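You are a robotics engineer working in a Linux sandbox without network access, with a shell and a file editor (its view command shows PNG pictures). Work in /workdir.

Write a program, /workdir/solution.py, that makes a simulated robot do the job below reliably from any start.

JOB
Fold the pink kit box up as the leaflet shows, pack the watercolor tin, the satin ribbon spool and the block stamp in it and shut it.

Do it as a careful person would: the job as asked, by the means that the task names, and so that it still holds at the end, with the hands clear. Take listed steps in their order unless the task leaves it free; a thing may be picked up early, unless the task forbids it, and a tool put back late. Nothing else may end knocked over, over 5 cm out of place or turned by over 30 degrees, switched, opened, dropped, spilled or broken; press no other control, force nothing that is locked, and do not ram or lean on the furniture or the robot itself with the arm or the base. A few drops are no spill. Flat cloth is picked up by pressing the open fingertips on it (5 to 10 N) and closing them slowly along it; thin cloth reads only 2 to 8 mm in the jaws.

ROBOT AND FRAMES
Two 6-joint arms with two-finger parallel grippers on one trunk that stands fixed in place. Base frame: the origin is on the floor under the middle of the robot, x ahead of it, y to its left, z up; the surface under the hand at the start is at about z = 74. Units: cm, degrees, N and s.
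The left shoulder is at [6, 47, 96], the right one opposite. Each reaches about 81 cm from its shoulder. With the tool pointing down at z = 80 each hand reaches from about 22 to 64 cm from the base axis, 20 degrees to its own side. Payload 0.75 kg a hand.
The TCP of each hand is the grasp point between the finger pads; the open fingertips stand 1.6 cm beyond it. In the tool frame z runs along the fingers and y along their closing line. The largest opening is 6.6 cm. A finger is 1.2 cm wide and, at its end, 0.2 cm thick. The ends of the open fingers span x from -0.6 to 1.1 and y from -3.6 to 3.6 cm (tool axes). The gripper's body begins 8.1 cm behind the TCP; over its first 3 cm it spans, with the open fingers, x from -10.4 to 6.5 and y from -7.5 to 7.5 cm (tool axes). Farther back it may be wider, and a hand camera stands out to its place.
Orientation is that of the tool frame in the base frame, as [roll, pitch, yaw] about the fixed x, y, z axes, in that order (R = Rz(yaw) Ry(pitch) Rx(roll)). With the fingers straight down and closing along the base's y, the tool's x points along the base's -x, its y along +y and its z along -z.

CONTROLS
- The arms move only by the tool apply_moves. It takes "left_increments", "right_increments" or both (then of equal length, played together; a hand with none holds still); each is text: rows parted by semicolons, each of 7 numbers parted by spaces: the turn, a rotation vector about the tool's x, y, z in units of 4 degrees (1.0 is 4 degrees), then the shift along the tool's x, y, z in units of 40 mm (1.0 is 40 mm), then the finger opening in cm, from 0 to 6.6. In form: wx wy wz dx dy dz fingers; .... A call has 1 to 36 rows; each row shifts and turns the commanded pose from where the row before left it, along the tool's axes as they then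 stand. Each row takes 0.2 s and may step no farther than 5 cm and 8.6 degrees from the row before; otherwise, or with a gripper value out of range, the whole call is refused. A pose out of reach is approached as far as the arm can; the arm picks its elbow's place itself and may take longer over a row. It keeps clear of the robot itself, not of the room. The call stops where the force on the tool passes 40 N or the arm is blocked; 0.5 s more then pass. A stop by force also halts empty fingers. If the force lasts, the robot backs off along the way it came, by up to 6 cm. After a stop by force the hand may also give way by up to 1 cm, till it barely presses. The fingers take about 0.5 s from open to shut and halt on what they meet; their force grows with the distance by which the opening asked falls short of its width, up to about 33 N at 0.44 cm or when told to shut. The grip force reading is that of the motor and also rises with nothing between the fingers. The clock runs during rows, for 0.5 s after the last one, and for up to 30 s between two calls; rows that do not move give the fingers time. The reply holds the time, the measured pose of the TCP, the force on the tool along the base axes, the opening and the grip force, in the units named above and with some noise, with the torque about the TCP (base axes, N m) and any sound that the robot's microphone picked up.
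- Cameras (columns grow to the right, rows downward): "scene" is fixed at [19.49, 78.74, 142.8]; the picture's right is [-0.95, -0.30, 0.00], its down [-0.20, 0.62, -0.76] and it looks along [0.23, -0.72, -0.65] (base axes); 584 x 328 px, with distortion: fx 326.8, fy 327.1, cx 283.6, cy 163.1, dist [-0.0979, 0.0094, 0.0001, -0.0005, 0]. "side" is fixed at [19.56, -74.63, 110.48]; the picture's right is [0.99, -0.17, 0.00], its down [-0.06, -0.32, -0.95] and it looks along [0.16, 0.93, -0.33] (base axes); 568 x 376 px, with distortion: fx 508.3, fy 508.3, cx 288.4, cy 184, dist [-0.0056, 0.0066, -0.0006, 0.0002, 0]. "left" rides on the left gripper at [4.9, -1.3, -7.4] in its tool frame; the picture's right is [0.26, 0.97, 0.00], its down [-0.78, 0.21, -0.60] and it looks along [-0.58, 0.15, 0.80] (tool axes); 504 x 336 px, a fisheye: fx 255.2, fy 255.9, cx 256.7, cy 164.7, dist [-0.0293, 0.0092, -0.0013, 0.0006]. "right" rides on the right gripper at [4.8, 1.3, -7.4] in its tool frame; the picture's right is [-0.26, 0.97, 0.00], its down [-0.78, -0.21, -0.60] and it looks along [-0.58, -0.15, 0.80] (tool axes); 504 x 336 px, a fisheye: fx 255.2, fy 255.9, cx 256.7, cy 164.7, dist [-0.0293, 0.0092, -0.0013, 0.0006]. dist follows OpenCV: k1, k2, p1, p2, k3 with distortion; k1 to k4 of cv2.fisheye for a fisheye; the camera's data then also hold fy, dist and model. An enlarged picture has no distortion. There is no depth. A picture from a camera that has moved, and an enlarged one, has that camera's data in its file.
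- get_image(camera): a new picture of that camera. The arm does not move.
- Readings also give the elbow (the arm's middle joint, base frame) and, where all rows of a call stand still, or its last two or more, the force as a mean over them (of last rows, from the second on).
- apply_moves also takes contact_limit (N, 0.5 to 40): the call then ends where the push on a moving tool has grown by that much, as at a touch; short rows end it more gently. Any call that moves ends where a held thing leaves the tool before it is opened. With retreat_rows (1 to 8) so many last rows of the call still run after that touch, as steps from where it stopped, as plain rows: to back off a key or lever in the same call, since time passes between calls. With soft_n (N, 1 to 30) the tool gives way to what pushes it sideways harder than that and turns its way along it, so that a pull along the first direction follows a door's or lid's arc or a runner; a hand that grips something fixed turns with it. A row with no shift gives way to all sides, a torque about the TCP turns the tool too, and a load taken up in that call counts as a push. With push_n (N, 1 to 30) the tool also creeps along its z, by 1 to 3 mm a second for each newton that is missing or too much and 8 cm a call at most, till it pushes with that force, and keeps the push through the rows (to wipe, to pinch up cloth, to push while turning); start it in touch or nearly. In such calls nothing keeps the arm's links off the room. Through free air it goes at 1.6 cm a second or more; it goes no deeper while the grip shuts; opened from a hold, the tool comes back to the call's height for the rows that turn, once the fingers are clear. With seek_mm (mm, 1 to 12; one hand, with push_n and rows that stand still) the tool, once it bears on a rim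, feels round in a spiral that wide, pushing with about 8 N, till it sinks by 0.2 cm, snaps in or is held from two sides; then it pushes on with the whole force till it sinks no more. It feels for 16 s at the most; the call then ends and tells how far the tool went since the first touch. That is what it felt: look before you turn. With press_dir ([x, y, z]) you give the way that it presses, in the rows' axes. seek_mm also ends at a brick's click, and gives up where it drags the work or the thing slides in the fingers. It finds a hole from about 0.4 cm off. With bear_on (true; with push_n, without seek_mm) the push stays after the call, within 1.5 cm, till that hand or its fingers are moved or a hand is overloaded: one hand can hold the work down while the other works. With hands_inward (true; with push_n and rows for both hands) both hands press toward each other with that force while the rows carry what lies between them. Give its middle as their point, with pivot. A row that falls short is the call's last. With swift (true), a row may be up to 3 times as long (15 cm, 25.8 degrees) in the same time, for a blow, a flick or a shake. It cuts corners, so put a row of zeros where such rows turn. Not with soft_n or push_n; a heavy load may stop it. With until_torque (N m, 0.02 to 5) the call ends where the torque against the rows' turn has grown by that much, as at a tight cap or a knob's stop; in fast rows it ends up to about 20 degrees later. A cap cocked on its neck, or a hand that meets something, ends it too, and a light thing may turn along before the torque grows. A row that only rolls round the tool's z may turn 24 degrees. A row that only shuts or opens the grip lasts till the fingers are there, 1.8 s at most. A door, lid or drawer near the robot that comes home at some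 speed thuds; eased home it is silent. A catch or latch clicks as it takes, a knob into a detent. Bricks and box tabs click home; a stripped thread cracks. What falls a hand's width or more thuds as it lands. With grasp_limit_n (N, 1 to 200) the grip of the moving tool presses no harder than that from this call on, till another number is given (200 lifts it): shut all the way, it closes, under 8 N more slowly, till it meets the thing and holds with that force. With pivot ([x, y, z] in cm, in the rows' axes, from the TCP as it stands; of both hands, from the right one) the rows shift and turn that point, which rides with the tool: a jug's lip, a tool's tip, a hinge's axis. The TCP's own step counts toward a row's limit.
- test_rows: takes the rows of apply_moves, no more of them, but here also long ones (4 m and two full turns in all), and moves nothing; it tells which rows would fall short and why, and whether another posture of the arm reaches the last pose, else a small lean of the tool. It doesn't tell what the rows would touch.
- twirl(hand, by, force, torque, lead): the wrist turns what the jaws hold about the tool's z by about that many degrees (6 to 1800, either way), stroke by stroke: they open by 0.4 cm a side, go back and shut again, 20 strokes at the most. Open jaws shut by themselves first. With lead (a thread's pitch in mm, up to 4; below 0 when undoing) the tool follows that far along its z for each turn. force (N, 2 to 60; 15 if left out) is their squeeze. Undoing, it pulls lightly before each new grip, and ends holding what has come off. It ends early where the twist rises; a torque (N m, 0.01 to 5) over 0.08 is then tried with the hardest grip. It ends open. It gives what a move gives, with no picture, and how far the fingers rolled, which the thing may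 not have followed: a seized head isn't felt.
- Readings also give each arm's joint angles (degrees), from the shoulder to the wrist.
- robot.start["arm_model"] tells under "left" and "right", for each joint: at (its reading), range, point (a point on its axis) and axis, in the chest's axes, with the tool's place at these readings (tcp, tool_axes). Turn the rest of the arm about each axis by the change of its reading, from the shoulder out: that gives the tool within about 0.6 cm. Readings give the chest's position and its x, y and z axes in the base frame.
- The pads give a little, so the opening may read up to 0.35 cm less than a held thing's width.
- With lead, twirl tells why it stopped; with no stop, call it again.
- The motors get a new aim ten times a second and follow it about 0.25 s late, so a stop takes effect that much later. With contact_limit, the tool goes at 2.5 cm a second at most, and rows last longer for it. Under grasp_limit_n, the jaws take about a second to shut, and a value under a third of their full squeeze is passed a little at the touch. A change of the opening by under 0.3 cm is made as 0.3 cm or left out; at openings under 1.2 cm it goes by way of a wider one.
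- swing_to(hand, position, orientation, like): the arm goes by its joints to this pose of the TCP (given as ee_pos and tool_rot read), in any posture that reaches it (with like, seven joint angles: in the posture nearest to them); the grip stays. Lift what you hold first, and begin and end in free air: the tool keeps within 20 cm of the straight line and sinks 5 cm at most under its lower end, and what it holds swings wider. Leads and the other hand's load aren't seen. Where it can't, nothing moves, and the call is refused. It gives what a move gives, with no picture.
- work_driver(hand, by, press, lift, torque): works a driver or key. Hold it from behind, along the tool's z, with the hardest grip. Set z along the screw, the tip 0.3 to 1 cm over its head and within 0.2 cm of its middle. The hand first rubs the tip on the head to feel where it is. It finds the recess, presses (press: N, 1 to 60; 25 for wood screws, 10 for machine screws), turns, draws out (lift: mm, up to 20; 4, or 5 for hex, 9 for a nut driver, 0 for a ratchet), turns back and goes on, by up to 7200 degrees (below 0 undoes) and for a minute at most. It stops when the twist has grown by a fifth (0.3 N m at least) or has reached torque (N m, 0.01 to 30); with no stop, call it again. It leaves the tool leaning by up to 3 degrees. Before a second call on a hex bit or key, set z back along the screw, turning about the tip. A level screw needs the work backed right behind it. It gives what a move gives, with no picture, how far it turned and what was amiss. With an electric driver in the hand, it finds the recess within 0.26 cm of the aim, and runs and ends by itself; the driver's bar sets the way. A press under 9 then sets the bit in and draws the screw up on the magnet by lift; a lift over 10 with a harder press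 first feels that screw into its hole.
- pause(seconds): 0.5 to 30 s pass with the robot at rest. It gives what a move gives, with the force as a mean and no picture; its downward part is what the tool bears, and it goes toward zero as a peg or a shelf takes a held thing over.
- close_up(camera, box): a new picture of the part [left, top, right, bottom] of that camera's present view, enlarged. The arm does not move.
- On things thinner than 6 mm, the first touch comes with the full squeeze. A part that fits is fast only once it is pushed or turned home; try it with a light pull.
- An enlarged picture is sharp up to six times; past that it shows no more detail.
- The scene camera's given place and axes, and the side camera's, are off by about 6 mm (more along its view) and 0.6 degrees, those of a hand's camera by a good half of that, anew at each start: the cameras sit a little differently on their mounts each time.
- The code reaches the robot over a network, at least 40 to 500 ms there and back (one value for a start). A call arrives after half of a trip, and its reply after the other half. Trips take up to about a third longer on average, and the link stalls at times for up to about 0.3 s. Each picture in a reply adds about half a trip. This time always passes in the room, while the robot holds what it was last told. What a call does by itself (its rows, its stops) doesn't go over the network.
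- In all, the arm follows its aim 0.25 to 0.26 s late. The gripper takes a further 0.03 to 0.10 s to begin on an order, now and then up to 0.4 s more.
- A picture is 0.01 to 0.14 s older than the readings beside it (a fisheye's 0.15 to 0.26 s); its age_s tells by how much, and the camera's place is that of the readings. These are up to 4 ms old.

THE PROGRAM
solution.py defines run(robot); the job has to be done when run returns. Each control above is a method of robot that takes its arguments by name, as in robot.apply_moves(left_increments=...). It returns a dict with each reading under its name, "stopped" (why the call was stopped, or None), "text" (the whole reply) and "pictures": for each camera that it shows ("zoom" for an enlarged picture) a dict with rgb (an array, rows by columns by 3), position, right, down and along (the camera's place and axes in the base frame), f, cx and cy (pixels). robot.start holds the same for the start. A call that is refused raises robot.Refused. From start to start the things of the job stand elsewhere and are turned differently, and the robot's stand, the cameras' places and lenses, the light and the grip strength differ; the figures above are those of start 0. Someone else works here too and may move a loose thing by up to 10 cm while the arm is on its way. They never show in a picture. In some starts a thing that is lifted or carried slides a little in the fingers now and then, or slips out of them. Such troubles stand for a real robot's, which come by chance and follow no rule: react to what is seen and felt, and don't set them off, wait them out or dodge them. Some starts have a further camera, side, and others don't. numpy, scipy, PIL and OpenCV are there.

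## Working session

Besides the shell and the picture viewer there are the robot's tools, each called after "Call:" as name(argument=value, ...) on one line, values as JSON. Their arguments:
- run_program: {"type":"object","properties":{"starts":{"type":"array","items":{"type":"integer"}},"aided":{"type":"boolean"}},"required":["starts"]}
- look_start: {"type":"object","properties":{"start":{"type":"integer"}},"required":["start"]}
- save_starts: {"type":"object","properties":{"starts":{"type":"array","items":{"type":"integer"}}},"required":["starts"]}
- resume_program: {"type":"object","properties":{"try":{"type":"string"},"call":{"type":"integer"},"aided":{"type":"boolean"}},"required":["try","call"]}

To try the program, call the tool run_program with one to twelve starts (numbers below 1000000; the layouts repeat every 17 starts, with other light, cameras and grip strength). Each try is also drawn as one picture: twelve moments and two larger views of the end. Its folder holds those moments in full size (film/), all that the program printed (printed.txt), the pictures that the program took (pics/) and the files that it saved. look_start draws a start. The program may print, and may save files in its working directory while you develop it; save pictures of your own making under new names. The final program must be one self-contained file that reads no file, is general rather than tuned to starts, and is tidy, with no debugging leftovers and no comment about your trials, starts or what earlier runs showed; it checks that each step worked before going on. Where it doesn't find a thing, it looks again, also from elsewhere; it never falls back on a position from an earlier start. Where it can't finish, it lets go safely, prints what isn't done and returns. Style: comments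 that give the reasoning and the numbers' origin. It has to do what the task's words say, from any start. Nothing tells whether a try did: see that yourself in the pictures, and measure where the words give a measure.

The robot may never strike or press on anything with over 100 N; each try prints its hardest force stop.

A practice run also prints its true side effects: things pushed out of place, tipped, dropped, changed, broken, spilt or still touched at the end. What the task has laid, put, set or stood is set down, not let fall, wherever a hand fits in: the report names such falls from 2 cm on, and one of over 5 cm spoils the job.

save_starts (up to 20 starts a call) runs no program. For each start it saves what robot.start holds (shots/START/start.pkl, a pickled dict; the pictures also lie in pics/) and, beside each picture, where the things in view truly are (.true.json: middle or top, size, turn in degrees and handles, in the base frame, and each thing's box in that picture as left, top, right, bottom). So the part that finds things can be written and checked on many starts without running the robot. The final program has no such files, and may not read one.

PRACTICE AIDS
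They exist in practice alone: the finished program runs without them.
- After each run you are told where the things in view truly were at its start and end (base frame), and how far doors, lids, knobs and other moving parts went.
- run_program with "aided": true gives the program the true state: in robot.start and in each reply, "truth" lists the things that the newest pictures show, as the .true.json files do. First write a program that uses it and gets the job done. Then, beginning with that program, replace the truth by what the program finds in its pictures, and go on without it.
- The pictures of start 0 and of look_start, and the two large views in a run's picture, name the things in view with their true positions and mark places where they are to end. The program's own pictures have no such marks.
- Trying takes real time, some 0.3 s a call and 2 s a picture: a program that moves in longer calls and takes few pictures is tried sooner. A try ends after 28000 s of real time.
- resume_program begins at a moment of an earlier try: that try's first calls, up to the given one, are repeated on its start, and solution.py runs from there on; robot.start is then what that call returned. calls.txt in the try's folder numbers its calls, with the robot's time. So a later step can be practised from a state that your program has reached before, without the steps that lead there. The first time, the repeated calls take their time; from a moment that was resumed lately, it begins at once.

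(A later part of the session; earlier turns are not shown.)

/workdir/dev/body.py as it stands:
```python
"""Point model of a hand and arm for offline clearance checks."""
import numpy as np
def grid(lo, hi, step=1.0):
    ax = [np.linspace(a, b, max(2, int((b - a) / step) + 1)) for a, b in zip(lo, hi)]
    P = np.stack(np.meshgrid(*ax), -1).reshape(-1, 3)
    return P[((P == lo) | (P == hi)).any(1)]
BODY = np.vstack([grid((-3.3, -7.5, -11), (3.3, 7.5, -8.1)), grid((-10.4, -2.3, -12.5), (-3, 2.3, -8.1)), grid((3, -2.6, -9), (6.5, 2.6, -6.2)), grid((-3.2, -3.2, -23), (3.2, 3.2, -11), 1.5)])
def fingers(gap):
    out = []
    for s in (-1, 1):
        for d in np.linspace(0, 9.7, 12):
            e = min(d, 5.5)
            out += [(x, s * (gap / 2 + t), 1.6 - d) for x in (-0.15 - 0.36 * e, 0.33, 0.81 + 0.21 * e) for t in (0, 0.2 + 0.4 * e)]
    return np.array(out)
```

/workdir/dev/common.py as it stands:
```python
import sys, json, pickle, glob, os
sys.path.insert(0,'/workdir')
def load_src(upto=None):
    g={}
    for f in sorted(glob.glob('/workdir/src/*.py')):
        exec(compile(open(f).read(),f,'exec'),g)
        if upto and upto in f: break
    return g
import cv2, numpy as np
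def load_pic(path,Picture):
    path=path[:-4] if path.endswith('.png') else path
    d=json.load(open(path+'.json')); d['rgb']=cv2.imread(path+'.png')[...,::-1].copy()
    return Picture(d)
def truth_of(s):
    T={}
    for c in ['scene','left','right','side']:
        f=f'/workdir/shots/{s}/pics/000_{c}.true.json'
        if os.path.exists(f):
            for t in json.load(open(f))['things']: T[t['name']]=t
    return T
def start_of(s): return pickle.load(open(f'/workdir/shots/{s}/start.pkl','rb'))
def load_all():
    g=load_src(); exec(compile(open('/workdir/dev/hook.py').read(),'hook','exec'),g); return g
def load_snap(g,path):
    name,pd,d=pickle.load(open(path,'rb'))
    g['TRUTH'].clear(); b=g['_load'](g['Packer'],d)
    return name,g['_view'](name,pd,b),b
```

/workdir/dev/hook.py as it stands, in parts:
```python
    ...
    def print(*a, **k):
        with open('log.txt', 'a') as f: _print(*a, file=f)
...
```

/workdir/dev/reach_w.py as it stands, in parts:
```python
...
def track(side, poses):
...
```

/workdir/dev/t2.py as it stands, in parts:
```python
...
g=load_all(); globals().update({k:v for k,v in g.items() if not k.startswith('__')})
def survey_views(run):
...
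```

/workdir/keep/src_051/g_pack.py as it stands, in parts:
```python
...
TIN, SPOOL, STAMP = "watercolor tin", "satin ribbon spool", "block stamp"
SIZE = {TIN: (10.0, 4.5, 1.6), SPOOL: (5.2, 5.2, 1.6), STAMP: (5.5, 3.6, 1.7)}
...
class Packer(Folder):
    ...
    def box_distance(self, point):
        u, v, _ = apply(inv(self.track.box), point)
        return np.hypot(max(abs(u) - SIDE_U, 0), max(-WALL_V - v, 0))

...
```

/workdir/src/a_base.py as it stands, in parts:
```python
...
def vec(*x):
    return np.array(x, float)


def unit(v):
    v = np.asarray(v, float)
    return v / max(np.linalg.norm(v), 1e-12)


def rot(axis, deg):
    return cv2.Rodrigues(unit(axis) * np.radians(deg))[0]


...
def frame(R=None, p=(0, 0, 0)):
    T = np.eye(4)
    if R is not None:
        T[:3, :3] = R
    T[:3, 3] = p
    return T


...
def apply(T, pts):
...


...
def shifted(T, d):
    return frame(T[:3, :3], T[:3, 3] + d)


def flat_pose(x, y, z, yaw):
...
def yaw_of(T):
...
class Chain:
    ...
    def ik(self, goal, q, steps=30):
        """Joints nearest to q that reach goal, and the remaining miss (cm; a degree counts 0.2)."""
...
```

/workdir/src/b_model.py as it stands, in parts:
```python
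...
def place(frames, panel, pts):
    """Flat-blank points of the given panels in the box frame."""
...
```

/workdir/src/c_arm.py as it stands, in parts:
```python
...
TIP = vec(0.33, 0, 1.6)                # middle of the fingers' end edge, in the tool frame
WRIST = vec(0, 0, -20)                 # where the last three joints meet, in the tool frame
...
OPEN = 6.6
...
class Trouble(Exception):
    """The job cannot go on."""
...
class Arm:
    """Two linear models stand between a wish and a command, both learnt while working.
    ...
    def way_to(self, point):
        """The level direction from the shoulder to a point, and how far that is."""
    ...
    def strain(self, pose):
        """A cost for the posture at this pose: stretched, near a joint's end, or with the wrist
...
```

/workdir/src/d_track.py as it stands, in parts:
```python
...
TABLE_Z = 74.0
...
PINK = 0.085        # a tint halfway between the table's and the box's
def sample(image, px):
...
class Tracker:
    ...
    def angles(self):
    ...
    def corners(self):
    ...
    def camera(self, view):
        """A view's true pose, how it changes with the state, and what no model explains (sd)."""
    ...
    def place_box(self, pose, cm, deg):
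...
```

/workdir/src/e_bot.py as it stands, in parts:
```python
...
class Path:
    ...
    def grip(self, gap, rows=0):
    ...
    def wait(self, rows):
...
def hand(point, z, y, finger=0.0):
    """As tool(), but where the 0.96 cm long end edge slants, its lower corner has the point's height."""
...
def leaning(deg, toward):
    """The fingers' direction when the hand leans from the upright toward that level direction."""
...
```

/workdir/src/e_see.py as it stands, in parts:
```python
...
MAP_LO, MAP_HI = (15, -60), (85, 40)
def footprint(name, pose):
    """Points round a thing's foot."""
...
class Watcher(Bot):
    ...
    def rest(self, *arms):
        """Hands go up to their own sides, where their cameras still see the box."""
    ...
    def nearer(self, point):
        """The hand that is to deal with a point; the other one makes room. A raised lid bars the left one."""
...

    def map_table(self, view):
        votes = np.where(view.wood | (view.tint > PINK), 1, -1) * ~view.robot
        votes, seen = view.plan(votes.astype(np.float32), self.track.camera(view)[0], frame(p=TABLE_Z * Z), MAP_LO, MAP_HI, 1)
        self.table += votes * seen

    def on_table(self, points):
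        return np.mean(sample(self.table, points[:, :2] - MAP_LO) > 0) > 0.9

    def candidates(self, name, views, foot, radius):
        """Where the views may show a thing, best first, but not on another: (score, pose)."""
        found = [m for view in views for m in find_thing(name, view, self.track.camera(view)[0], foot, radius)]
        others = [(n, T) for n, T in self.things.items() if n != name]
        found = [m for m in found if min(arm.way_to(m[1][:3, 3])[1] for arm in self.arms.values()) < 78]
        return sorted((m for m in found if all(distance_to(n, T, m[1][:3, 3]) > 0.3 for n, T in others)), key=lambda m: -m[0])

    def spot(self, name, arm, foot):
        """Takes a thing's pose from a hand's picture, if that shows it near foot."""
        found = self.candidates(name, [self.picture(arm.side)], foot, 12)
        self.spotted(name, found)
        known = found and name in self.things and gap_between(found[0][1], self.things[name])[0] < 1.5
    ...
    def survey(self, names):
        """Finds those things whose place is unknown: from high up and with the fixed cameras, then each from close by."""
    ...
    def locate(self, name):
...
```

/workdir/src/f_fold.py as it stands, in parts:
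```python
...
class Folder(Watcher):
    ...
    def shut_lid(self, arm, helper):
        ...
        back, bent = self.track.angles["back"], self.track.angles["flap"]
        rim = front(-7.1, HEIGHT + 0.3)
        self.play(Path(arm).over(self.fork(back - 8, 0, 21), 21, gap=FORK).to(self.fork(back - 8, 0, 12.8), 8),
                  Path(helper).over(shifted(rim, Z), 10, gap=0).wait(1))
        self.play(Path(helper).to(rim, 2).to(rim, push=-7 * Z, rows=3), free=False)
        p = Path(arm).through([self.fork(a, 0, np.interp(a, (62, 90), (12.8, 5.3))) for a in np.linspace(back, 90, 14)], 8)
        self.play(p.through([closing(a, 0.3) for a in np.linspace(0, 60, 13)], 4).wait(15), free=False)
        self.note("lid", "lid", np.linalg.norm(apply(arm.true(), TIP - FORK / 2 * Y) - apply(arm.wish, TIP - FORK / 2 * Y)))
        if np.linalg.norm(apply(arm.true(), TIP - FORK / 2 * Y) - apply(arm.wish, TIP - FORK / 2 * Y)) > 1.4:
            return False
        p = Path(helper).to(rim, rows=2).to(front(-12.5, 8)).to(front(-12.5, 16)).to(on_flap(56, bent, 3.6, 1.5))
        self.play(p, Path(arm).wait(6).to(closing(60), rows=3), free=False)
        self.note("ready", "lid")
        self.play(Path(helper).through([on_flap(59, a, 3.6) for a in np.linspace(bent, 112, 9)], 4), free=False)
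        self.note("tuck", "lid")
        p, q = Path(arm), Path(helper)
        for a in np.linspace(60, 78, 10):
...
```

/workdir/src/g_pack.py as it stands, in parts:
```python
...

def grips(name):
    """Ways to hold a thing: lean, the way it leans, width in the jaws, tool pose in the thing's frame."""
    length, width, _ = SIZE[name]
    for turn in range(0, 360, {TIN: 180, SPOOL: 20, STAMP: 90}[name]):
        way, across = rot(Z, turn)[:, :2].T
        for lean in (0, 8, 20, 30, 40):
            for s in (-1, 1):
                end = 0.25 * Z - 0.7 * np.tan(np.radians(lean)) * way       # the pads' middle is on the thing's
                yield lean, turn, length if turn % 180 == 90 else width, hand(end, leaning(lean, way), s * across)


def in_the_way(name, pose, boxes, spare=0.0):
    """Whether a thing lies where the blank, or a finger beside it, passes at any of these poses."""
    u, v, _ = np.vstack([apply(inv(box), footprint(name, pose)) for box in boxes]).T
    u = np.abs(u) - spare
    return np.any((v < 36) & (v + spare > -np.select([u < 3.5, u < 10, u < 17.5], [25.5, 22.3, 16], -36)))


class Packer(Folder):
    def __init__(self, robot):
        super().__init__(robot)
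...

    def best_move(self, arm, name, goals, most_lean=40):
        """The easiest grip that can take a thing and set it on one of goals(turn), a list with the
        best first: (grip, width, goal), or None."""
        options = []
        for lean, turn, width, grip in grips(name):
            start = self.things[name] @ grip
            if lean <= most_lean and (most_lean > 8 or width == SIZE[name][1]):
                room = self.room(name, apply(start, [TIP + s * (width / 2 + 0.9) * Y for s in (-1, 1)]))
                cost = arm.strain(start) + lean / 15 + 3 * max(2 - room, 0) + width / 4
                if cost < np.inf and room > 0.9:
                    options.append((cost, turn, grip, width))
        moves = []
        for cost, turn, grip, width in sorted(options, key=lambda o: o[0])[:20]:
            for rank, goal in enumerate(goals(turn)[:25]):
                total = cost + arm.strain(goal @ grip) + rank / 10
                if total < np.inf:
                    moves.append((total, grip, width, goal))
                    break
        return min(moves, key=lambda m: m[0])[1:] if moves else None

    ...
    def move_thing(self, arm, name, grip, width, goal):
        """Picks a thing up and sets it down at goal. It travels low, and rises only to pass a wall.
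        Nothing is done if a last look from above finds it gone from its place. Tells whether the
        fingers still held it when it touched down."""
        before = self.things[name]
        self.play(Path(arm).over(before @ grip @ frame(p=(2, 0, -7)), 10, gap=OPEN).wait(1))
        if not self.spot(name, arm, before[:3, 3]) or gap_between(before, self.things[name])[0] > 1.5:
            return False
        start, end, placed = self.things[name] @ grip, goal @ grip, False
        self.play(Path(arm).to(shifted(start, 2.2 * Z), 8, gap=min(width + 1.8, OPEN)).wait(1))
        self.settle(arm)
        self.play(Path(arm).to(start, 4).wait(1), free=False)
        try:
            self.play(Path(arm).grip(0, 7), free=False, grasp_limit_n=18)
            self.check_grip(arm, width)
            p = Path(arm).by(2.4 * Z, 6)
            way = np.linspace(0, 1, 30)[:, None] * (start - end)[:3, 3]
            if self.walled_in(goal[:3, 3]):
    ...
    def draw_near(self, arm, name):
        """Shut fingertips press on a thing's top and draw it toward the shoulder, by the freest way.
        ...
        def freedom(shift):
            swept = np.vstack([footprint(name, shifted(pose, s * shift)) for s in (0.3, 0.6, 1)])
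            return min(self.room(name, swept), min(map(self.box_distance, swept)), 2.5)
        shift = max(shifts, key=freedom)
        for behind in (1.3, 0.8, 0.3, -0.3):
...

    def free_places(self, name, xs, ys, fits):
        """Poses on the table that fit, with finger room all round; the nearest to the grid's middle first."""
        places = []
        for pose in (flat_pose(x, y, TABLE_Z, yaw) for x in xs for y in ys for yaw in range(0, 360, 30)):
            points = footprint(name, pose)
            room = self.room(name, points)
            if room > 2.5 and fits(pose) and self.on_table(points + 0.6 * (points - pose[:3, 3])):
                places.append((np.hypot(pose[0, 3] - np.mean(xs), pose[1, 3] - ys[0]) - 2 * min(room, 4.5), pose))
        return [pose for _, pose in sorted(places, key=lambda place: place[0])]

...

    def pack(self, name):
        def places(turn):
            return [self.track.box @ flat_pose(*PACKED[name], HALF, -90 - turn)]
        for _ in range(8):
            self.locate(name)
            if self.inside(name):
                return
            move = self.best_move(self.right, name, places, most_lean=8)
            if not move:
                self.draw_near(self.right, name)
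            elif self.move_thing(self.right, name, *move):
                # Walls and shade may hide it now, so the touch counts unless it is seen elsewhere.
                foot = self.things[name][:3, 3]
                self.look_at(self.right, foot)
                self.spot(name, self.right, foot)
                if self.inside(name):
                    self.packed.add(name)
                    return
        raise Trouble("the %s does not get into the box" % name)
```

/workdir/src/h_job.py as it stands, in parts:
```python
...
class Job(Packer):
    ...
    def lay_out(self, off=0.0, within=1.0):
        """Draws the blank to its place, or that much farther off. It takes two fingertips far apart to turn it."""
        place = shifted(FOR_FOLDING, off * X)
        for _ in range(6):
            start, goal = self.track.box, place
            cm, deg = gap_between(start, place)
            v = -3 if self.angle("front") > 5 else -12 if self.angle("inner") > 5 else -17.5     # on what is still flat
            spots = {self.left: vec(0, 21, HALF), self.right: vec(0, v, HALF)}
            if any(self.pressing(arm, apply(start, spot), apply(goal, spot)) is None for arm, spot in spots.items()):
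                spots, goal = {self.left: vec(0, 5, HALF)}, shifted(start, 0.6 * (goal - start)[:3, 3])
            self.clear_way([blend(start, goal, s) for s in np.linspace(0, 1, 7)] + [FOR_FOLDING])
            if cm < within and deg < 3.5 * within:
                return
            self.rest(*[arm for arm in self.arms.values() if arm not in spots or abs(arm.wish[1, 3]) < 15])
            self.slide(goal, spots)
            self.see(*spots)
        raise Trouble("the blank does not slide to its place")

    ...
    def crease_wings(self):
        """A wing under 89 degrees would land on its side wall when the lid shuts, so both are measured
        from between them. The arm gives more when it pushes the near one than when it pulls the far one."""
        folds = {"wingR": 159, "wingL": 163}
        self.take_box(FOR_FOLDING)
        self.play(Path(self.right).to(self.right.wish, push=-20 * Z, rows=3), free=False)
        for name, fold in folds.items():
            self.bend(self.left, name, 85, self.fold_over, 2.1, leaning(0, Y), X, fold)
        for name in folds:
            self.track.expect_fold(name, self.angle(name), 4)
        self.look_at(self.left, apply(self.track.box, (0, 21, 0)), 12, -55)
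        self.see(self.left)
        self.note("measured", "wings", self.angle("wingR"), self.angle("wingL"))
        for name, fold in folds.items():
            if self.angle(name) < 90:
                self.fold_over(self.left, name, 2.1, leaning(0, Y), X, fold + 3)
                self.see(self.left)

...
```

View /tmp/t.png

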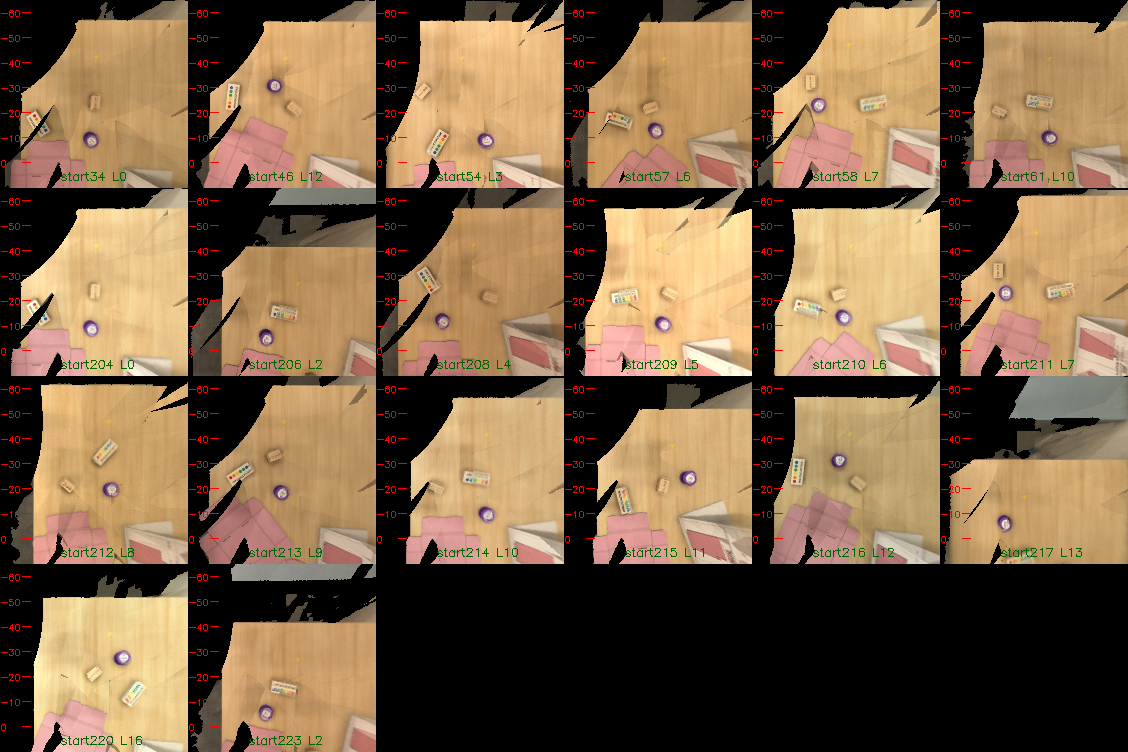

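```bash
cd /workdir && grep -n -B14 -A4 "does not slide" runs/097_start210/log.txt | cut -c1-170 | head -30; grep -n -B5 -A5 "cannot reach" runs/097_start216/log.txt | cut -c1-170; python3 - <<'E'
import sys; sys.path.insert(0,'/workdir/dev')
from common import *
for s in range(17):
    T=truth_of(s); o='%2d '%s
    for n in ('pink kit box','watercolor tin','satin ribbon spool','block stamp'):
        if n in T: c=T[n]['centre']; o+=' %s(%.0f,%.0f,%4d) r%.0f l%.0f |'%(n[-5:],c[0],c[1],T[n]['yaw'],np.hypot(c[0]-6,c[1]+47),np.hypot(c[0]-6,c[1]-47))
    print(o)
E
```

```text
1-   see[5] 0.95 [44.5, 13.3] 38.0 err [ 0.32 -0.58  0.04]   
2-   spot[44] r tin 0.96 [ 0.59 -0.05  0.  ] [35.5, -18.0, 74.8]
3-   spot[46] spool 0.92 [ 0.77  0.1  -0.  ] [49.9, -14.1, 74.8]
4-   spot[48] stamp 0.82 [ 0.57 -0.06 -0.5 ] [47.7, -23.1, 74.8]
5-MARK look_round call 48 t=74.2 box [44.5, 13.3, 74.1] 38.0 tilt 0 
6-   spot[52] r tin 0.95 [0.64 0.04 0.  ] [35.5, -18.0, 74.8]
7-   move right r tin [ 35.9  -18.11] lean 0 -> [ 44. -32.] 0 ([43.1, -31.9, 74.8], 1.0, 0) True
8-   spot[60] r tin 0.95 [ 0.7   0.03 -1.  ] [43.1, -31.9, 74.8]
9-   spot[62] spool 0.91 [ 0.7   0.03 -0.  ] [49.9, -14.1, 74.8]
10-   spot[64] spool 0.95 [ 0.77  0.03 -0.  ] [49.9, -14.1, 74.8]
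11-   move right spool [ 50.6  -14.07] lean 0 -> [ 56. -30.] 0 ([55.4, -30.0, 74.8], -163.0, 0) True
12-   spot[76] spool 0.92 [ 0.73  0.07 -0.  ] [55.4, -30.0, 74.8]
13:Trouble: the blank does not slide to its place
14-   TROUBLE at call 147 box [39.5, 5.2, 74.2] 3.0 tilt 0 
15-   left tip [ 0.04 21.1  10.22] gap 6.58 F [ 0.5  0.2 -5.6] q [ 32.  13. 114.  -1.  47.   1.]
16-   right tip [ -1.66 -17.48  10.21] gap 6.61 F [ 3.   3.1 -5.6] q [47. 27. 92. -5. 55.  1.]
17-MARK make_ready call 180 t=258.0 box [39.5, 5.2, 74.2] 3.0 tilt 0 
8-     (-0.75 -0.04)
9-   . pinch sideL 6.34 box [41.6, 5.3, 74.1] 1.0 tilt 0 sideL=40.9
10-   see[158] 0.98 [41.6, 5.3] 1.0 err [ 0.22 -0.09  0.39] sideL=17.9  
11-     (-0.16 0.04) (-1.16 0.02)
12-   . pinch inner 5.2 box [41.6, 7.4, 74.2] 1.0 tilt 0 inner=11.3
13:Trouble: the right hand cannot reach [40.5 -8.2 77.7]
14-   TROUBLE at call 182 box [42.5, 7.4, 74.2] -2.0 tilt 0 
15-   left tip [-1.92 17.8  14.27] gap 6.61 F [-4.3  1.5 -0.5] q [ 22.  13. 106.  27.  55. -77.]
16-   right tip [ -2.15 -15.88   0.13] gap 6.61 F [-1.4 -3.3 18.3] q [ 53.  40.  93. -23.  38.  67.]
17-     (-1.03 0.05) (-0.92 0.00)
18-   . pinch inner 6.14 box [40.5, 6.6, 74.2] -1.0 tilt 0 rim=8.5 inner=51.7
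 0  t box(34,12,   0) r66 l45 | r tin(30,-16,  59) r39 l68 | spool(51,-10,-133) r58 l72 | stamp(52,-24, -85) r52 l85 |
 1  t box(37,11, -25) r66 l47 | r tin(34,-21,  73) r39 l73 | spool(58,-27,   1) r55 l90 | stamp(45,-20, 173) r48 l77 |
 2  t box(41,21,  12) r76 l44 | r tin(52,-16,-168) r56 l78 | spool(46,-6, 116) r57 l67 | stamp(64,11, -95) r82 l68 |
 3  t box(40,21,  -6) r76 l43 | r tin(39,-8, 122) r51 l64 | spool(58,-9, -13) r64 l76 | stamp(33,-29, 132) r32 l81 |
 4  t box(40,17,  -1) r73 l45 | r tin(36,-28,-122) r35 l81 | spool(41,-12,  35) r49 l69 | stamp(59,-21,  18) r59 l87 |
 5  t box(38,11,   1) r66 l48 | r tin(38,-22, 172) r41 l76 | spool(54,-11, -19) r60 l75 | stamp(56,-23,-151) r56 l86 |
 6  t box(44,13,  38) r72 l51 | r tin(36,-18,  17) r41 l71 | spool(50,-14,-163) r55 l75 | stamp(48,-23, 162) r48 l82 |
 7  t box(42,6,  18) r64 l54 | r tin(62,-24, 171) r61 l90 | spool(41,-23,  93) r42 l79 | stamp(38,-32, -90) r35 l86 |
 8  t box(44,10,  -7) r69 l53 | r tin(56,-34, -48) r52 l95 | spool(58,-20,-115) r59 l85 | stamp(42,-21,  42) r44 l77 |
 9  t box(38,2, -38) r59 l55 | r tin(36,-26, -33) r36 l79 | spool(52,-19, -34) r54 l80 | stamp(49,-33, 159) r45 l91 |
10  t box(42,12,  -2) r69 l50 | r tin(54,-25,-170) r53 l86 | spool(58,-11,  66) r63 l78 | stamp(38,-21,-156) r41 l75 |
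11  t box(42,11,  -6) r69 l51 | r tin(38,-16,  76) r45 l70 | spool(64,-24, -63) r62 l92 | stamp(54,-21, 105) r54 l83 |
12  t box(39,4,  22) r61 l55 | r tin(33,-27, -84) r33 l79 | spool(49,-31, -88) r46 l89 | stamp(56,-22,-140) r56 l86 |
13  t box(45,33,  11) r89 l41 | r tin(46,7, -20) r67 l57 | spool(40,-7,  91) r53 l64 | stamp(64,12,-129) r83 l68 |
14  t box(46,20,  28) r77 l48 | r tin(50,-6,   8) r60 l69 | spool(57,-22,   5) r57 l86 | stamp(42,-22,-166) r44 l78 |
15  t box(47,5, -16) r66 l58 | r tin(40,-32,-132) r37 l86 | spool(33,-20,  98) r38 l72 | stamp(57,-24,  31) r56 l88 |
16  t box(43,11,  21) r69 l51 | r tin(67,-14, -52) r70 l86 | spool(63,-27,  -5) r60 l94 | stamp(52,-21, 140) r52 l82 |
```

```bash
cd /workdir && cp -r src keep/src_097 && python3 - <<'E'
import re
p='src/e_see.py'; s=open(p).read()
old=s[s.index("    def map_table(self, view):"):s.index("    def candidates(")]
new='''    def map_table(self, view):
        """Votes for what has the box's colour, or that of the wood between the hands; a wall's is paler."""
        layers = np.dstack([view.rgb, view.tint, view.robot]).astype(np.float32)
        plan, seen = view.plan(layers, self.track.camera(view)[0], frame(p=TABLE_Z * Z), MAP_LO, MAP_HI, 1)
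        red, _, blue, tint, robot = np.moveaxis(plan, 2, 0)
        seen &= robot == 0
        warmth = (red - blue) / (red + blue + 1)
        y, x = np.indices(seen.shape) + np.array(MAP_LO)[::-1, None, None]
        between = seen & (tint < PINK) & (np.abs(x - 45) < 20) & (np.abs(y) < 25)
        if between.sum() > 50:
            self.table += np.where((np.abs(warmth - np.median(warmth[between])) < 0.05) | (tint > PINK), 1, -1) * seen

    def on_table(self, points):
        """Whether these points are 2 cm or more within the table's edge. Things on it leave holes in the map."""
        top = cv2.morphologyEx(np.uint8(self.table > 0), cv2.MORPH_OPEN, np.ones((3, 3)))
        top = cv2.erode(cv2.morphologyEx(top, cv2.MORPH_CLOSE, np.ones((9, 9))), np.ones((5, 5)))
        return sample(top > 0, points[..., :2] - MAP_LO).all(-1)

'''
open(p,'w').write(s.replace(old,new))
E
cat > dev/t3.py <<'E'
import sys; sys.path.insert(0,'/workdir/dev')
from t2 import *
ims=[]
for run in sys.argv[1:]:
    b,views=survey_views(run); b.table*=0
    for v in views: b.map_table(v)
    y,x=np.indices(b.table.shape)+np.array(MAP_LO)[::-1,None,None]
    ok=b.on_table(np.stack([x,y,0*x],-1)[...,None,:].astype(float))
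    im=np.dstack([np.clip(128+b.table*30,0,255)]*3); im[...,2]*=~ok; im=cv2.resize(im.astype(np.uint8),None,fx=2,fy=2,interpolation=0)
    cv2.putText(im,run[9:]+' %d'%y[ok&(x==50)].min(),(10,190),0,0.4,(0,0,255)); ims.append(im)
while len(ims)%7: ims.append(0*ims[0])
cv2.imwrite('/tmp/t.png',np.vstack([np.hstack(ims[i:i+7]) for i in range(0,len(ims),7)]))
E
python3 dev/t3.py $(cat /tmp/runs.txt) && echo ok
```

```text
ok
```

View /tmp/t.png

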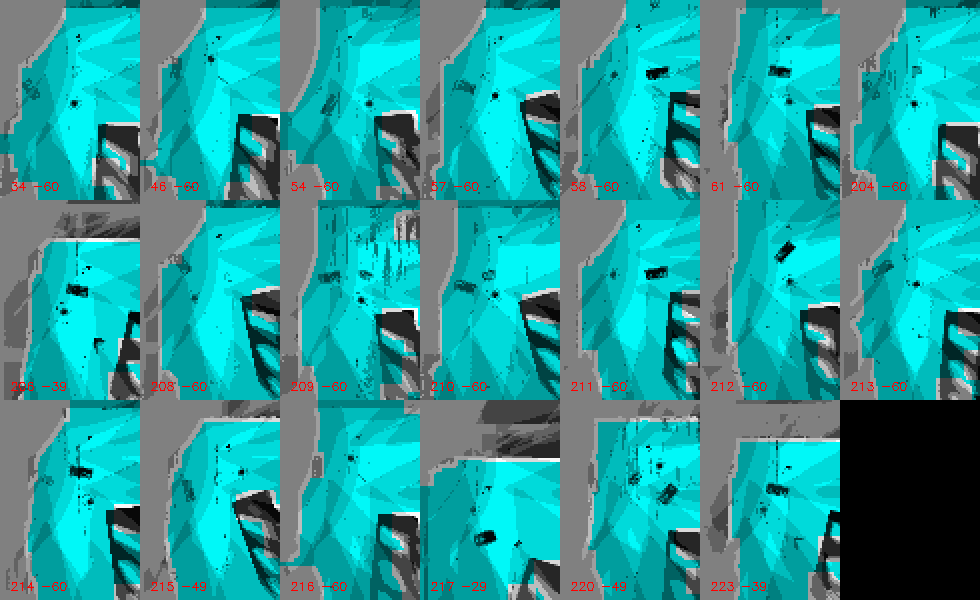

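```bash
cd /workdir && cat > dev/t4.py <<'E'
import sys; sys.path.insert(0,'/workdir/dev')
from t2 import *
from body import *
st=start_of(2); arms=[Arm(st,s) for s in ('left','right')]
rng=np.random.default_rng(0)
P=[]
while len(P)<120:
    d=rng.uniform(-10,10,2)
    if 4<np.linalg.norm(d)<10 and np.hypot(*(d+(63.5,11.5)))<70: P.append(flat_pose(63.5+d[0],11.5+d[1],74,rng.uniform(0,360)))
def G(turns,leans,back):
    for turn in turns:
        way,across=rot(Z,turn)[:,:2].T
        for lean in leans:
            for s in (-1,1):
                yield hand(0.25*Z+((back*(0.5 if turn%180==90 else 1) if lean>=40 else 0)-0.7*np.tan(np.radians(lean)))*way,leaning(lean,way),s*across)
for L,turns,leans,back in [(58,(0,90,180,270),(30,40),0),(59.5,(0,90,180,270),(30,40),0),(58,(0,22,90,158,180,202,270,338),(30,40),0),(58,(0,22,90,158,180,202,270,338),(30,40,47),1.2),(59.3,(0,22,90,158,180,202,270,338),(30,40,47),1.2)]:
    g['ARM_LENGTH']=L; gs=list(G(turns,leans,back))
    ok=[any(a.strain(T@x)<np.inf for a in arms for x in gs) for T in P]
    print(L,len(turns),leans,back,np.mean(ok))
for lean in (40,44,47,50):
    print(lean,[round(apply(hand(0.25*Z,leaning(lean,X),s*Y),BODY)[:,2].min(),1) for s in (-1,1)])
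print(np.mean([min(a.way_to(T[:3,3])[1] for a in arms)>74 for T in P]))
E
python3 dev/t4.py
```

```text
58 4 (30, 40) 0 0.7
59.5 4 (30, 40) 0 0.7166666666666667
58 8 (30, 40) 0 0.7166666666666667
58 8 (30, 40, 47) 1.2 0.8416666666666667
59.3 8 (30, 40, 47) 1.2 0.8416666666666667
40 [np.float64(2.6), np.float64(1.1)]
44 [np.float64(1.9), np.float64(0.1)]
47 [np.float64(1.4), np.float64(-0.6)]
50 [np.float64(0.9), np.float64(-1.4)]
0.08333333333333333
```

```bash
cd /workdir && cat >> dev/t4.py <<'E'
print(arms[0].chain.lo,arms[0].chain.hi)
a=arms[0]; way=unit(vec(1,-0.6,0))
g['ARM_LENGTH']=60
for lean in (30,40,44,47,50):
  for s in (-1,1):
    for r in np.arange(78,60,-0.5):
        T=hand(vec(6,47,74.25)+r*way,leaning(lean,-way),s*np.cross(Z,-way))
        if a.strain(T)<np.inf: print(lean,s,r,np.round(a.chain.ik(T,(-30,30,80,0,60,0),40)[0]),np.linalg.norm(apply(T,WRIST)-a.chain.points[1]),apply(T,BODY)[:,2].min()-74); break
E
python3 dev/t4.py | tail -7
```

```text
0.08333333333333333
[-175. -104.    2. -175. -105. -175.] [175.  70. 178. 175. 126. 175.]
30 -1 69.0 [31. 67. 41.  0. 43. -0.] 58.55728572153201 4.159998149518614
40 -1 71.5 [31. 67. 44.  0. 29. -0.] 58.06970964392078 2.5676851572116135
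44 -1 72.5 [31. 68. 44.  0. 24. -0.] 58.02048101182393 1.9082443147297852
47 -1 73.0 [31. 68. 46.  0. 19. -0.] 57.79820845653967 1.4081846462744068
50 -1 73.0 [31. 67. 50.  0. 13. -0.] 57.13878685266601 0.9049504742080217
```

```bash
cd /workdir && sed -i 's/^for L,turns,leans,back in .*/for L,turns,leans,back in [(58.5,(0,90,180,270),(30,40,46),0),(58.5,(0,90,180,270),(30,40,46),1.5),(58.5,(0,22,90,158,180,202,270,338),(30,40,46),1.5),(58.5,(0,22,90,158,180,202,270,338),(30,40,46),2.0)]:/' dev/t4.py && python3 dev/t4.py | head -4
```

```text
58.5 4 (30, 40, 46) 0 0.7416666666666667
58.5 4 (30, 40, 46) 1.5 0.7666666666666667
58.5 8 (30, 40, 46) 1.5 0.8416666666666667
58.5 8 (30, 40, 46) 2.0 0.8666666666666667
```

```bash
cd /workdir && grep -H -E "move .* False|has been moved|left the tool" runs/0{71,74,78,82,90,93,97}_*/log.txt | grep -v "STOP.*row" | cut -c6-170; python3 - <<'E'
p='src/g_pack.py'; s=open(p).read()
old=s[s.index("def grips(name):"):s.index("def in_the_way(")]
new='''def grips(name):
    """Ways to hold a thing: (lean, way it leans, width in the jaws, tool pose in the thing's frame).
    A leaning hand reaches farther. At the very end of its reach it takes a thing by its near end,
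    or the stamp up to 22 degrees askew, which the pads then turn or hold by their edges."""
    length, width, _ = SIZE[name]
    for turn in {TIN: (0, 180), SPOOL: range(0, 360, 20), STAMP: (0, 22, 90, 158, 180, 202, 270, 338)}[name]:
        way, across = rot(Z, turn)[:, :2].T
        jaws = width if name == SPOOL else {0: width, 90: length}.get(turn % 180, width + 0.35)
        for lean, s in product((0, 8, 20, 30, 40, 46), (-1, 1)):
            middle = way * (1.5, 0.7, 0) * (lean > 40 and name != SPOOL)        # of the pads, 0.7 above their ends
            end = middle + 0.25 * Z - 0.7 * np.tan(np.radians(lean)) * way
            yield lean, turn, jaws, hand(end, leaning(lean, way), s * across)


def opening_for(width, grip):
    """The fingers come down 9 mm from each side of a thing, and wider when they lean over its corners."""
    return min(width + 1.8 + 10 * (1 + grip[2, 2]), OPEN)


'''
s=s.replace(old,new)
s=s.replace('''                room = self.room(name, apply(start, [TIP + s * (width / 2 + 0.9) * Y for s in (-1, 1)]))
                cost = arm.strain(start) + lean / 15 + 3 * max(2 - room, 0) + width / 4
                if cost < np.inf and room > 0.9:
''','''                room = self.room(name, apply(start, [TIP + s * opening_for(width, grip) / 2 * Y for s in (-1, 1)]))
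                cost = arm.strain(start) + lean / 15 + 3 * max(2 - room, 0) + 0.6 * (width > SIZE[name][1])
                cost += name == STAMP and turn % 90 > 0
                if cost < np.inf and room > 0.9 and (lean <= 8 or self.clear_of_walls(start)):
''')
s=s.replace('''    def best_move(self''','''    def clear_of_walls(self, pose):
        """Whether the face of the gripper's body stays off the tray."""
        face = apply(pose, list(product(np.linspace(-10.4, 6.5, 6), np.linspace(-7.5, 7.5, 6), [-8.1])))
        return self.track.angles["front"] < 45 or all(self.box_distance(p) > 1.5 for p in face if p[2] < TABLE_Z + 7.5)

    def best_move(self''')
s=s.replace("goals, most_lean=40):","goals, most_lean=90):")
s=s.replace("8, gap=min(width + 1.8, OPEN)).wait(1))","8, gap=opening_for(width, grip)).wait(1))")
s=s.replace('''            return min(self.room(name, swept), min(map(self.box_distance, swept)), 2.5)
''','''            return min(self.room(name, swept), min(map(self.box_distance, swept)), 2.5) - 3 * (not self.on_table(swept))
''')
old=s[s.index("    def free_places("):s.index("    def pack(self")]
new='''    def free_places(self, name, xs, ys, best, fits):
        """Poses on the table that fit, with finger room all round; those nearest to best first."""
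        places = []
        for pose in (flat_pose(x, y, TABLE_Z, yaw) for x in xs for y in ys for yaw in range(0, 360, 30)):
            points = footprint(name, pose)
            room = self.room(name, points)
            if room > 2.5 and fits(pose) and self.on_table(points):
                places.append((np.linalg.norm(pose[:2, 3] - best) - 2 * min(room, 4.5), pose))
        return [pose for _, pose in sorted(places, key=lambda place: place[0])]

    def far(self, pose):
        return self.right.way_to(pose[:3, 3])[1]

    def set_aside(self, name, fits):
        """Lifts a thing to a place on the right that fits, from where an upright hand can pack it.
        What only the left hand can take, that sets down between the hands. Tells whether a hand could."""
        aside = self.free_places(name, range(29, 60, 3), range(-18, -42, -2), (45, -24), lambda T: 33 < self.far(T) < 55 and fits(T))
        ways = [(self.right, self.left, aside)]
        if self.track.angles["front"] < 45:
            between = self.free_places(name, range(35, 45, 3), range(2, -12, -2), (39, 2), lambda T: self.far(T) < 56)
            ways.append((self.left, self.right, between))
        for arm, other, places in ways:
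            def facing(turn):       # the places at which this grip leans toward the shoulder
                return [T for T in places if np.dot(rot(Z, yaw_of(T) + turn)[:, 0], arm.way_to(T[:3, 3])[0]) < -0.9]
            move = self.best_move(arm, name, facing)
            if move:
                self.rest(other)
                self.move_thing(arm, name, *move)
                self.locate(name)
                return True
        return False

    def clear_way(self, boxes):
        """Things that lie where the blank is to pass, or out of the right hand's reach, are set aside."""
        def misplaced(name):
            return in_the_way(name, self.things[name], boxes) or self.far(self.things[name]) > 71
        self.survey(SIZE)
        for _ in range(12):
            name = min(filter(misplaced, SIZE), key=lambda n: self.far(self.things[n]), default=None)
            if name is None:
                return
            self.locate(name)
            if misplaced(name) and not self.set_aside(name, lambda T: not in_the_way(name, T, boxes, 1.5)):
                self.draw_near(self.nearer(self.things[name][:3, 3]), name)
        raise Trouble("no room can be made for folding")

'''
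s=s.replace(old,new)
s=s.replace('''            if not move:
                self.draw_near(self.right, name)
''','''            if not move:
                # The stamp's rubber holds the table better than fingertips hold its top, so it is rather lifted.
                if not (name == STAMP and self.set_aside(name, lambda T: self.box_distance(T[:3, 3]) > 9)):
                    self.draw_near(self.right, name)
''')
open(p,'w').write(s)
p='src/h_job.py'; s=open(p).read()
s=s.replace('"wingR": 159','"wingR": 158').replace("        for _ in range(6):\n            start, goal = self.track.box, place","        for _ in range(8):\n            start, goal = self.track.box, place")
open(p,'w').write(s)
p='src/f_fold.py'; s=open(p).read()
s=s.replace("* Y)) > 1.4:","* Y)) > 1.55:")
open(p,'w').write(s)
E
cat > dev/t5.py <<'E'
"""clear_way offline: perfect moves, real table map"""
import sys,time; sys.path.insert(0,'/workdir/dev')
from t2 import *
J=g['Job']
def mv(self,arm,name,grip,width,goal):
    print('  %s %s %s l%.0f w%.1f->%s'%(arm.side[0],name[-5:],np.round(self.things[name][:2,3]),np.degrees(np.arccos(-grip[2,2])),width,goal[:2,3]),end=''); self.things[name]=goal; return True
def dn(self,arm,name): print('  DRAW',name[-5:],self.things[name][:2,3],end=''); w,f=arm.way_to(self.things[name][:3,3]); self.things[name]=shifted(self.things[name],-w*8)
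J.move_thing=mv; J.draw_near=dn; J.locate=J.rest=J.see=lambda *a,**k:None
J.slide=lambda self,goal,spots:self.track.place_box(goal,1,1)
for run in sys.argv[1:]:
    b,views=survey_views(run); b.table*=0
    for v in views: b.map_table(v)
    print(run[9:],end=':'); t=time.time()
    try: b.lay_out(-1); b.lay_out(0.5)
    except Trouble as e: print('TROUBLE',e,end='')
    print(' %.0fs'%(time.time()-t))
E
python3 dev/t5.py $(cat /tmp/runs.txt | tr ' ' '\n' | grep -E "097|093_start204|start54")
```

```text
071_start14/log.txt:   move right stamp [ 42.22 -21.88] lean 0 -> [ 47. -24.] 30 ([39.4, -27.4, 74.8], -167.0, 0) False
071_start6/log.txt:   move right r tin [ 50.13 -31.93] lean 0 -> [36.8  -3.19] -90 ([49.4, -32.3, 74.8], 0.0, 0) False
074_start11/log.txt:   move right r tin [ 38.11 -15.93] lean 0 -> [ 44. -26.] 30 ([43.9, -18.0, 74.8], 75.0, 0) False
074_start14/log.txt:   move right stamp [ 47.18 -23.89] lean 0 -> [42.15 -5.97] -89 ([55.2, -20.8, 74.8], -150.0, 0) False
078_start2/log.txt:   move right r tin [ 52.68 -16.25] lean 0 -> [ 47. -24.] 30 ([52.3, -16.3, 74.8], -168.0, 0) False
078_start4/log.txt:   move right spool [ 41.   -12.47] lean 0 -> [ 47. -24.] 0 ([41.7, -19.2, 74.8], 44.0, 0) False
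078_start9/log.txt:   move right spool [ 51.53 -19.07] lean 0 -> [ 50. -24.] 0 ([57.0, -25.1, 74.8], -32.0, 0) False
082_start36/log.txt:   move right r tin [ 52.48 -16.22] lean 0 -> [ 47. -24.] 30 ([50.8, -18.1, 74.8], -160.0, 0) False
082_start42/log.txt:   move right r tin [ 56.36 -33.61] lean 0 -> [36.68 -3.16] -90 ([56.5, -33.7, 74.8], -46.0, 0) False
082_start47/log.txt:   move left r tin [46.55  6.83] lean 8 -> [38. -2.] -60 ([41.8, 2.7, 74.8], -28.0, 0) False
082_start47/log.txt:   move left stamp [64.69 12.04] lean 40 -> [41. -4.] 60 ([64.2, 12.3, 74.8], -129.0, 0) False
093_start206/log.txt:   move left stamp [63.21 10.94] lean 40 -> [41. -4.] 60 ([63.5, 11.0, 74.8], -95.0, 0) False
097_start210/log.txt:   move right stamp [ 47.99 -23.14] lean 0 -> [42.39 -6.02] -90 ([53.8, -24.4, 74.8], 168.0, 0) False
097_start213/log.txt:   move right spool [ 50.07 -24.14] lean 8 -> [42.06  0.01] 70 ([54.0, -20.4, 74.8], -32.0, 0) False
097_start215/log.txt:   move right r tin [ 38.2  -15.82] lean 0 -> [ 44. -26.] 30 ([46.8, -17.4, 74.8], 77.0, 0) False
54:  r r tin [39. -8.] l0 w4.5->[ 47. -24.]  r spool [58. -9.] l20 w5.2->[ 50. -34.] 4s
204:  r r tin [ 30. -16.] l0 w4.5->[ 41. -28.]  r spool [ 51. -10.] l8 w5.2->[ 50. -34.] 2s
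208:  r spool [ 41. -13.] l0 w5.2->[ 47. -24.] 2s
209:  r r tin [ 38. -22.] l0 w4.5->[ 44. -26.]  r spool [ 54. -11.] l8 w5.2->[ 50. -34.] 2s
210:  r r tin [ 36. -18.] l0 w4.5->[ 44. -32.]  r spool [ 51. -14.] l0 w5.2->[ 56. -30.] 2s
211: 0s
212:  r stamp [ 41. -21.] l0 w3.6->[ 47. -24.] 2s
213:  r spool [ 52. -19.] l0 w5.2->[ 50. -24.] 1s
214:  r stamp [ 38. -21.] l0 w3.6->[ 41. -26.]  r spool [ 58. -10.] l20 w5.2->[ 47. -34.] 3s
215:  r r tin [ 38. -16.] l0 w4.5->[ 44. -26.] 2s
216: 0s
217:  r spool [40. -7.] l0 w5.2->[ 47. -24.]  l r tin [47.  7.] l0 w4.5->[35.  0.]  l r tin [35.  0.] l0 w4.5->[35.  0.]  l r tin [35.  0.] l0 w4.5->[35.  0.]  l r tin [35.  0.] l0 w4.5->[35.  0.]  l r tin [35.  0.] l0 w4.5->[35.  0.]  l r tin [35.  0.] l0 w4.5->[35.  0.]  l r tin [35.  0.] l0 w4.5->[35.  0.]  l r tin [35.  0.] l0 w4.5->[35.  0.]  l r tin [35.  0.] l0 w4.5->[35.  0.]  l r tin [35.  0.] l0 w4.5->[35.  0.]  l r tin [35.  0.] l0 w4.5->[35.  0.]TROUBLE no room can be made for folding 12s
220: 0s
223:  r r tin [ 53. -16.] l0 w4.5->[ 47. -24.]  r spool [46. -6.] l0 w5.2->[ 50. -34.]  l stamp [63. 11.] l40 w5.5->[41. -4.]  r stamp [41. -4.] l0 w3.6->[ 38. -32.] 8s
```

```bash
cd /workdir && python3 - <<'E'
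p='src/g_pack.py'; s=open(p).read()
s=s.replace("places.append((np.linalg.norm(pose[:2, 3] - best) - 2 * min(room, 4.5), pose))",
"places.append((np.linalg.norm(pose[:2, 3] - best) - 2 * min(room, 4.5) + 3 * max(self.far(pose) - 55, 0), pose))")
s=s.replace('''        """Poses on the table that fit, with finger room all round; those nearest to best first."""''','''        """Poses on the table that fit, with finger room all round. Those come first that are near to
        best, and within the 55 cm to which the upright right hand reaches with ease."""''')
s=s.replace("range(29, 60, 3), range(-18, -42, -2), (45, -24), lambda T: 33 < self.far(T) < 55 and fits(T))","range(29, 60, 3), range(-16, -42, -2), (45, -24), lambda T: 33 < self.far(T) < 61 and fits(T))")
s=s.replace('''        if self.track.angles["front"] < 45:
            between''','''        if self.track.angles["front"] < 45 and self.far(self.things[name]) > 57:
            between''')
s=s.replace('''            def facing(turn):       # the places at which this grip leans toward the shoulder
                return [T for T in places if np.dot(rot(Z, yaw_of(T) + turn)[:, 0], arm.way_to(T[:3, 3])[0]) < -0.9]
''','''            def facing(turn):       # the places at which this grip leans toward the shoulder, or failing that, half so
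                cosines = [-np.dot(rot(Z, yaw_of(T) + turn)[:, 0], arm.way_to(T[:3, 3])[0]) for T in places]
                return [T for lo, hi in ((0.9, 2), (0.5, 0.9)) for T, c in zip(places, cosines) if lo < c <= hi]
''')
open(p,'w').write(s)
E
python3 dev/t5.py 097_start217 097_start223 097_start214 097_start210; cat >> dev/t5.py <<'E'
if os.environ.get('RND'):
  rng=np.random.default_rng(1); import copy as cp
  for k in range(8):
    b2,_=survey_views(run); b2.table=b.table
    n=list(SIZE)[k%3]; d=rot(Z,rng.uniform(0,360))@X*rng.uniform(5,10); b2.things[n]=flat_pose(*(b2.things[n][:3,3]+d),rng.uniform(0,360))
    try: b2.lay_out(-1); b2.lay_out(0.5)
    except Trouble as e: print('TROUBLE',e,end='')
    print()
E
RND=1 python3 dev/t5.py 097_start217 | tail -8 | cut -c1-330
```

```text
217:  r spool [40. -7.] l0 w5.2->[ 47. -24.]  l r tin [47.  7.] l0 w4.5->[35.  0.]  r r tin [35.  0.] l0 w4.5->[ 59. -26.]  l stamp [65. 12.] l40 w5.5->[41. -4.]  r stamp [41. -4.] l0 w3.6->[ 38. -26.] 6s
223:  r r tin [ 53. -16.] l0 w4.5->[ 47. -24.]  r spool [46. -6.] l0 w5.2->[ 50. -34.]  l stamp [63. 11.] l40 w5.5->[41. -4.]  r stamp [41. -4.] l0 w3.6->[ 38. -32.] 6s
214:  r stamp [ 38. -21.] l0 w3.6->[ 41. -26.]  r spool [ 58. -10.] l20 w5.2->[ 47. -34.] 4s
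210:  r r tin [ 36. -18.] l0 w4.5->[ 44. -32.]  r spool [ 51. -14.] l0 w5.2->[ 56. -30.] 3s
  r spool [40. -7.] l0 w5.2->[ 47. -24.]  r r tin [37.  6.] l20 w4.5->[ 59. -26.]  l stamp [65. 12.] l40 w5.5->[41. -4.]  r stamp [41. -4.] l0 w3.6->[ 38. -26.]
  r spool [47. -9.] l0 w5.2->[ 47. -24.]  l r tin [47.  7.] l0 w4.5->[35.  0.]  r r tin [35.  0.] l0 w4.5->[ 59. -26.]  l stamp [65. 12.] l40 w5.5->[41. -4.]  r stamp [41. -4.] l0 w3.6->[ 38. -26.]
  r spool [40. -7.] l0 w5.2->[ 47. -24.]  l r tin [47.  7.] l0 w4.5->[35.  0.]  r r tin [35.  0.] l0 w4.5->[ 59. -26.]  DRAW stamp [67.86  6.09]  l stamp [61. 11.] l30 w4.0->[38. -2.]  r stamp [38. -2.] l0 w3.6->[ 38. -26.]
  r spool [40. -7.] l0 w5.2->[ 47. -24.]  l r tin [55.  9.] l30 w4.5->[38. -2.]  r r tin [38. -2.] l0 w4.5->[ 59. -26.]  l stamp [65. 12.] l40 w5.5->[41. -4.]  r stamp [41. -4.] l0 w3.6->[ 38. -26.]
  r spool [36.  1.] l0 w5.2->[ 47. -24.]  l r tin [47.  7.] l0 w4.5->[35.  0.]  r r tin [35.  0.] l0 w4.5->[ 59. -26.]  l stamp [65. 12.] l40 w5.5->[41. -4.]  r stamp [41. -4.] l0 w3.6->[ 38. -26.]
  r spool [40. -7.] l0 w5.2->[ 47. -24.]  l r tin [47.  7.] l0 w4.5->[35.  0.]  r r tin [35.  0.] l0 w4.5->[ 59. -26.]  l stamp [59. 14.] l20 w3.6->[38. -2.]  r stamp [38. -2.] l0 w3.6->[ 38. -26.]
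  r spool [40. -7.] l0 w5.2->[ 47. -24.]  l r tin [48. 13.] l0 w4.5->[35.  0.]  r r tin [35.  0.] l0 w4.5->[ 59. -26.]  l stamp [65. 12.] l40 w5.5->[41. -4.]  r stamp [41. -4.] l0 w3.6->[ 38. -26.]
  r spool [39.  0.] l0 w5.2->[ 47. -24.]  l r tin [47.  7.] l0 w4.5->[35.  0.]  r r tin [35.  0.] l0 w4.5->[ 59. -26.]  l stamp [65. 12.] l40 w5.5->[41. -4.]  r stamp [41. -4.] l0 w3.6->[ 38. -26.]
```

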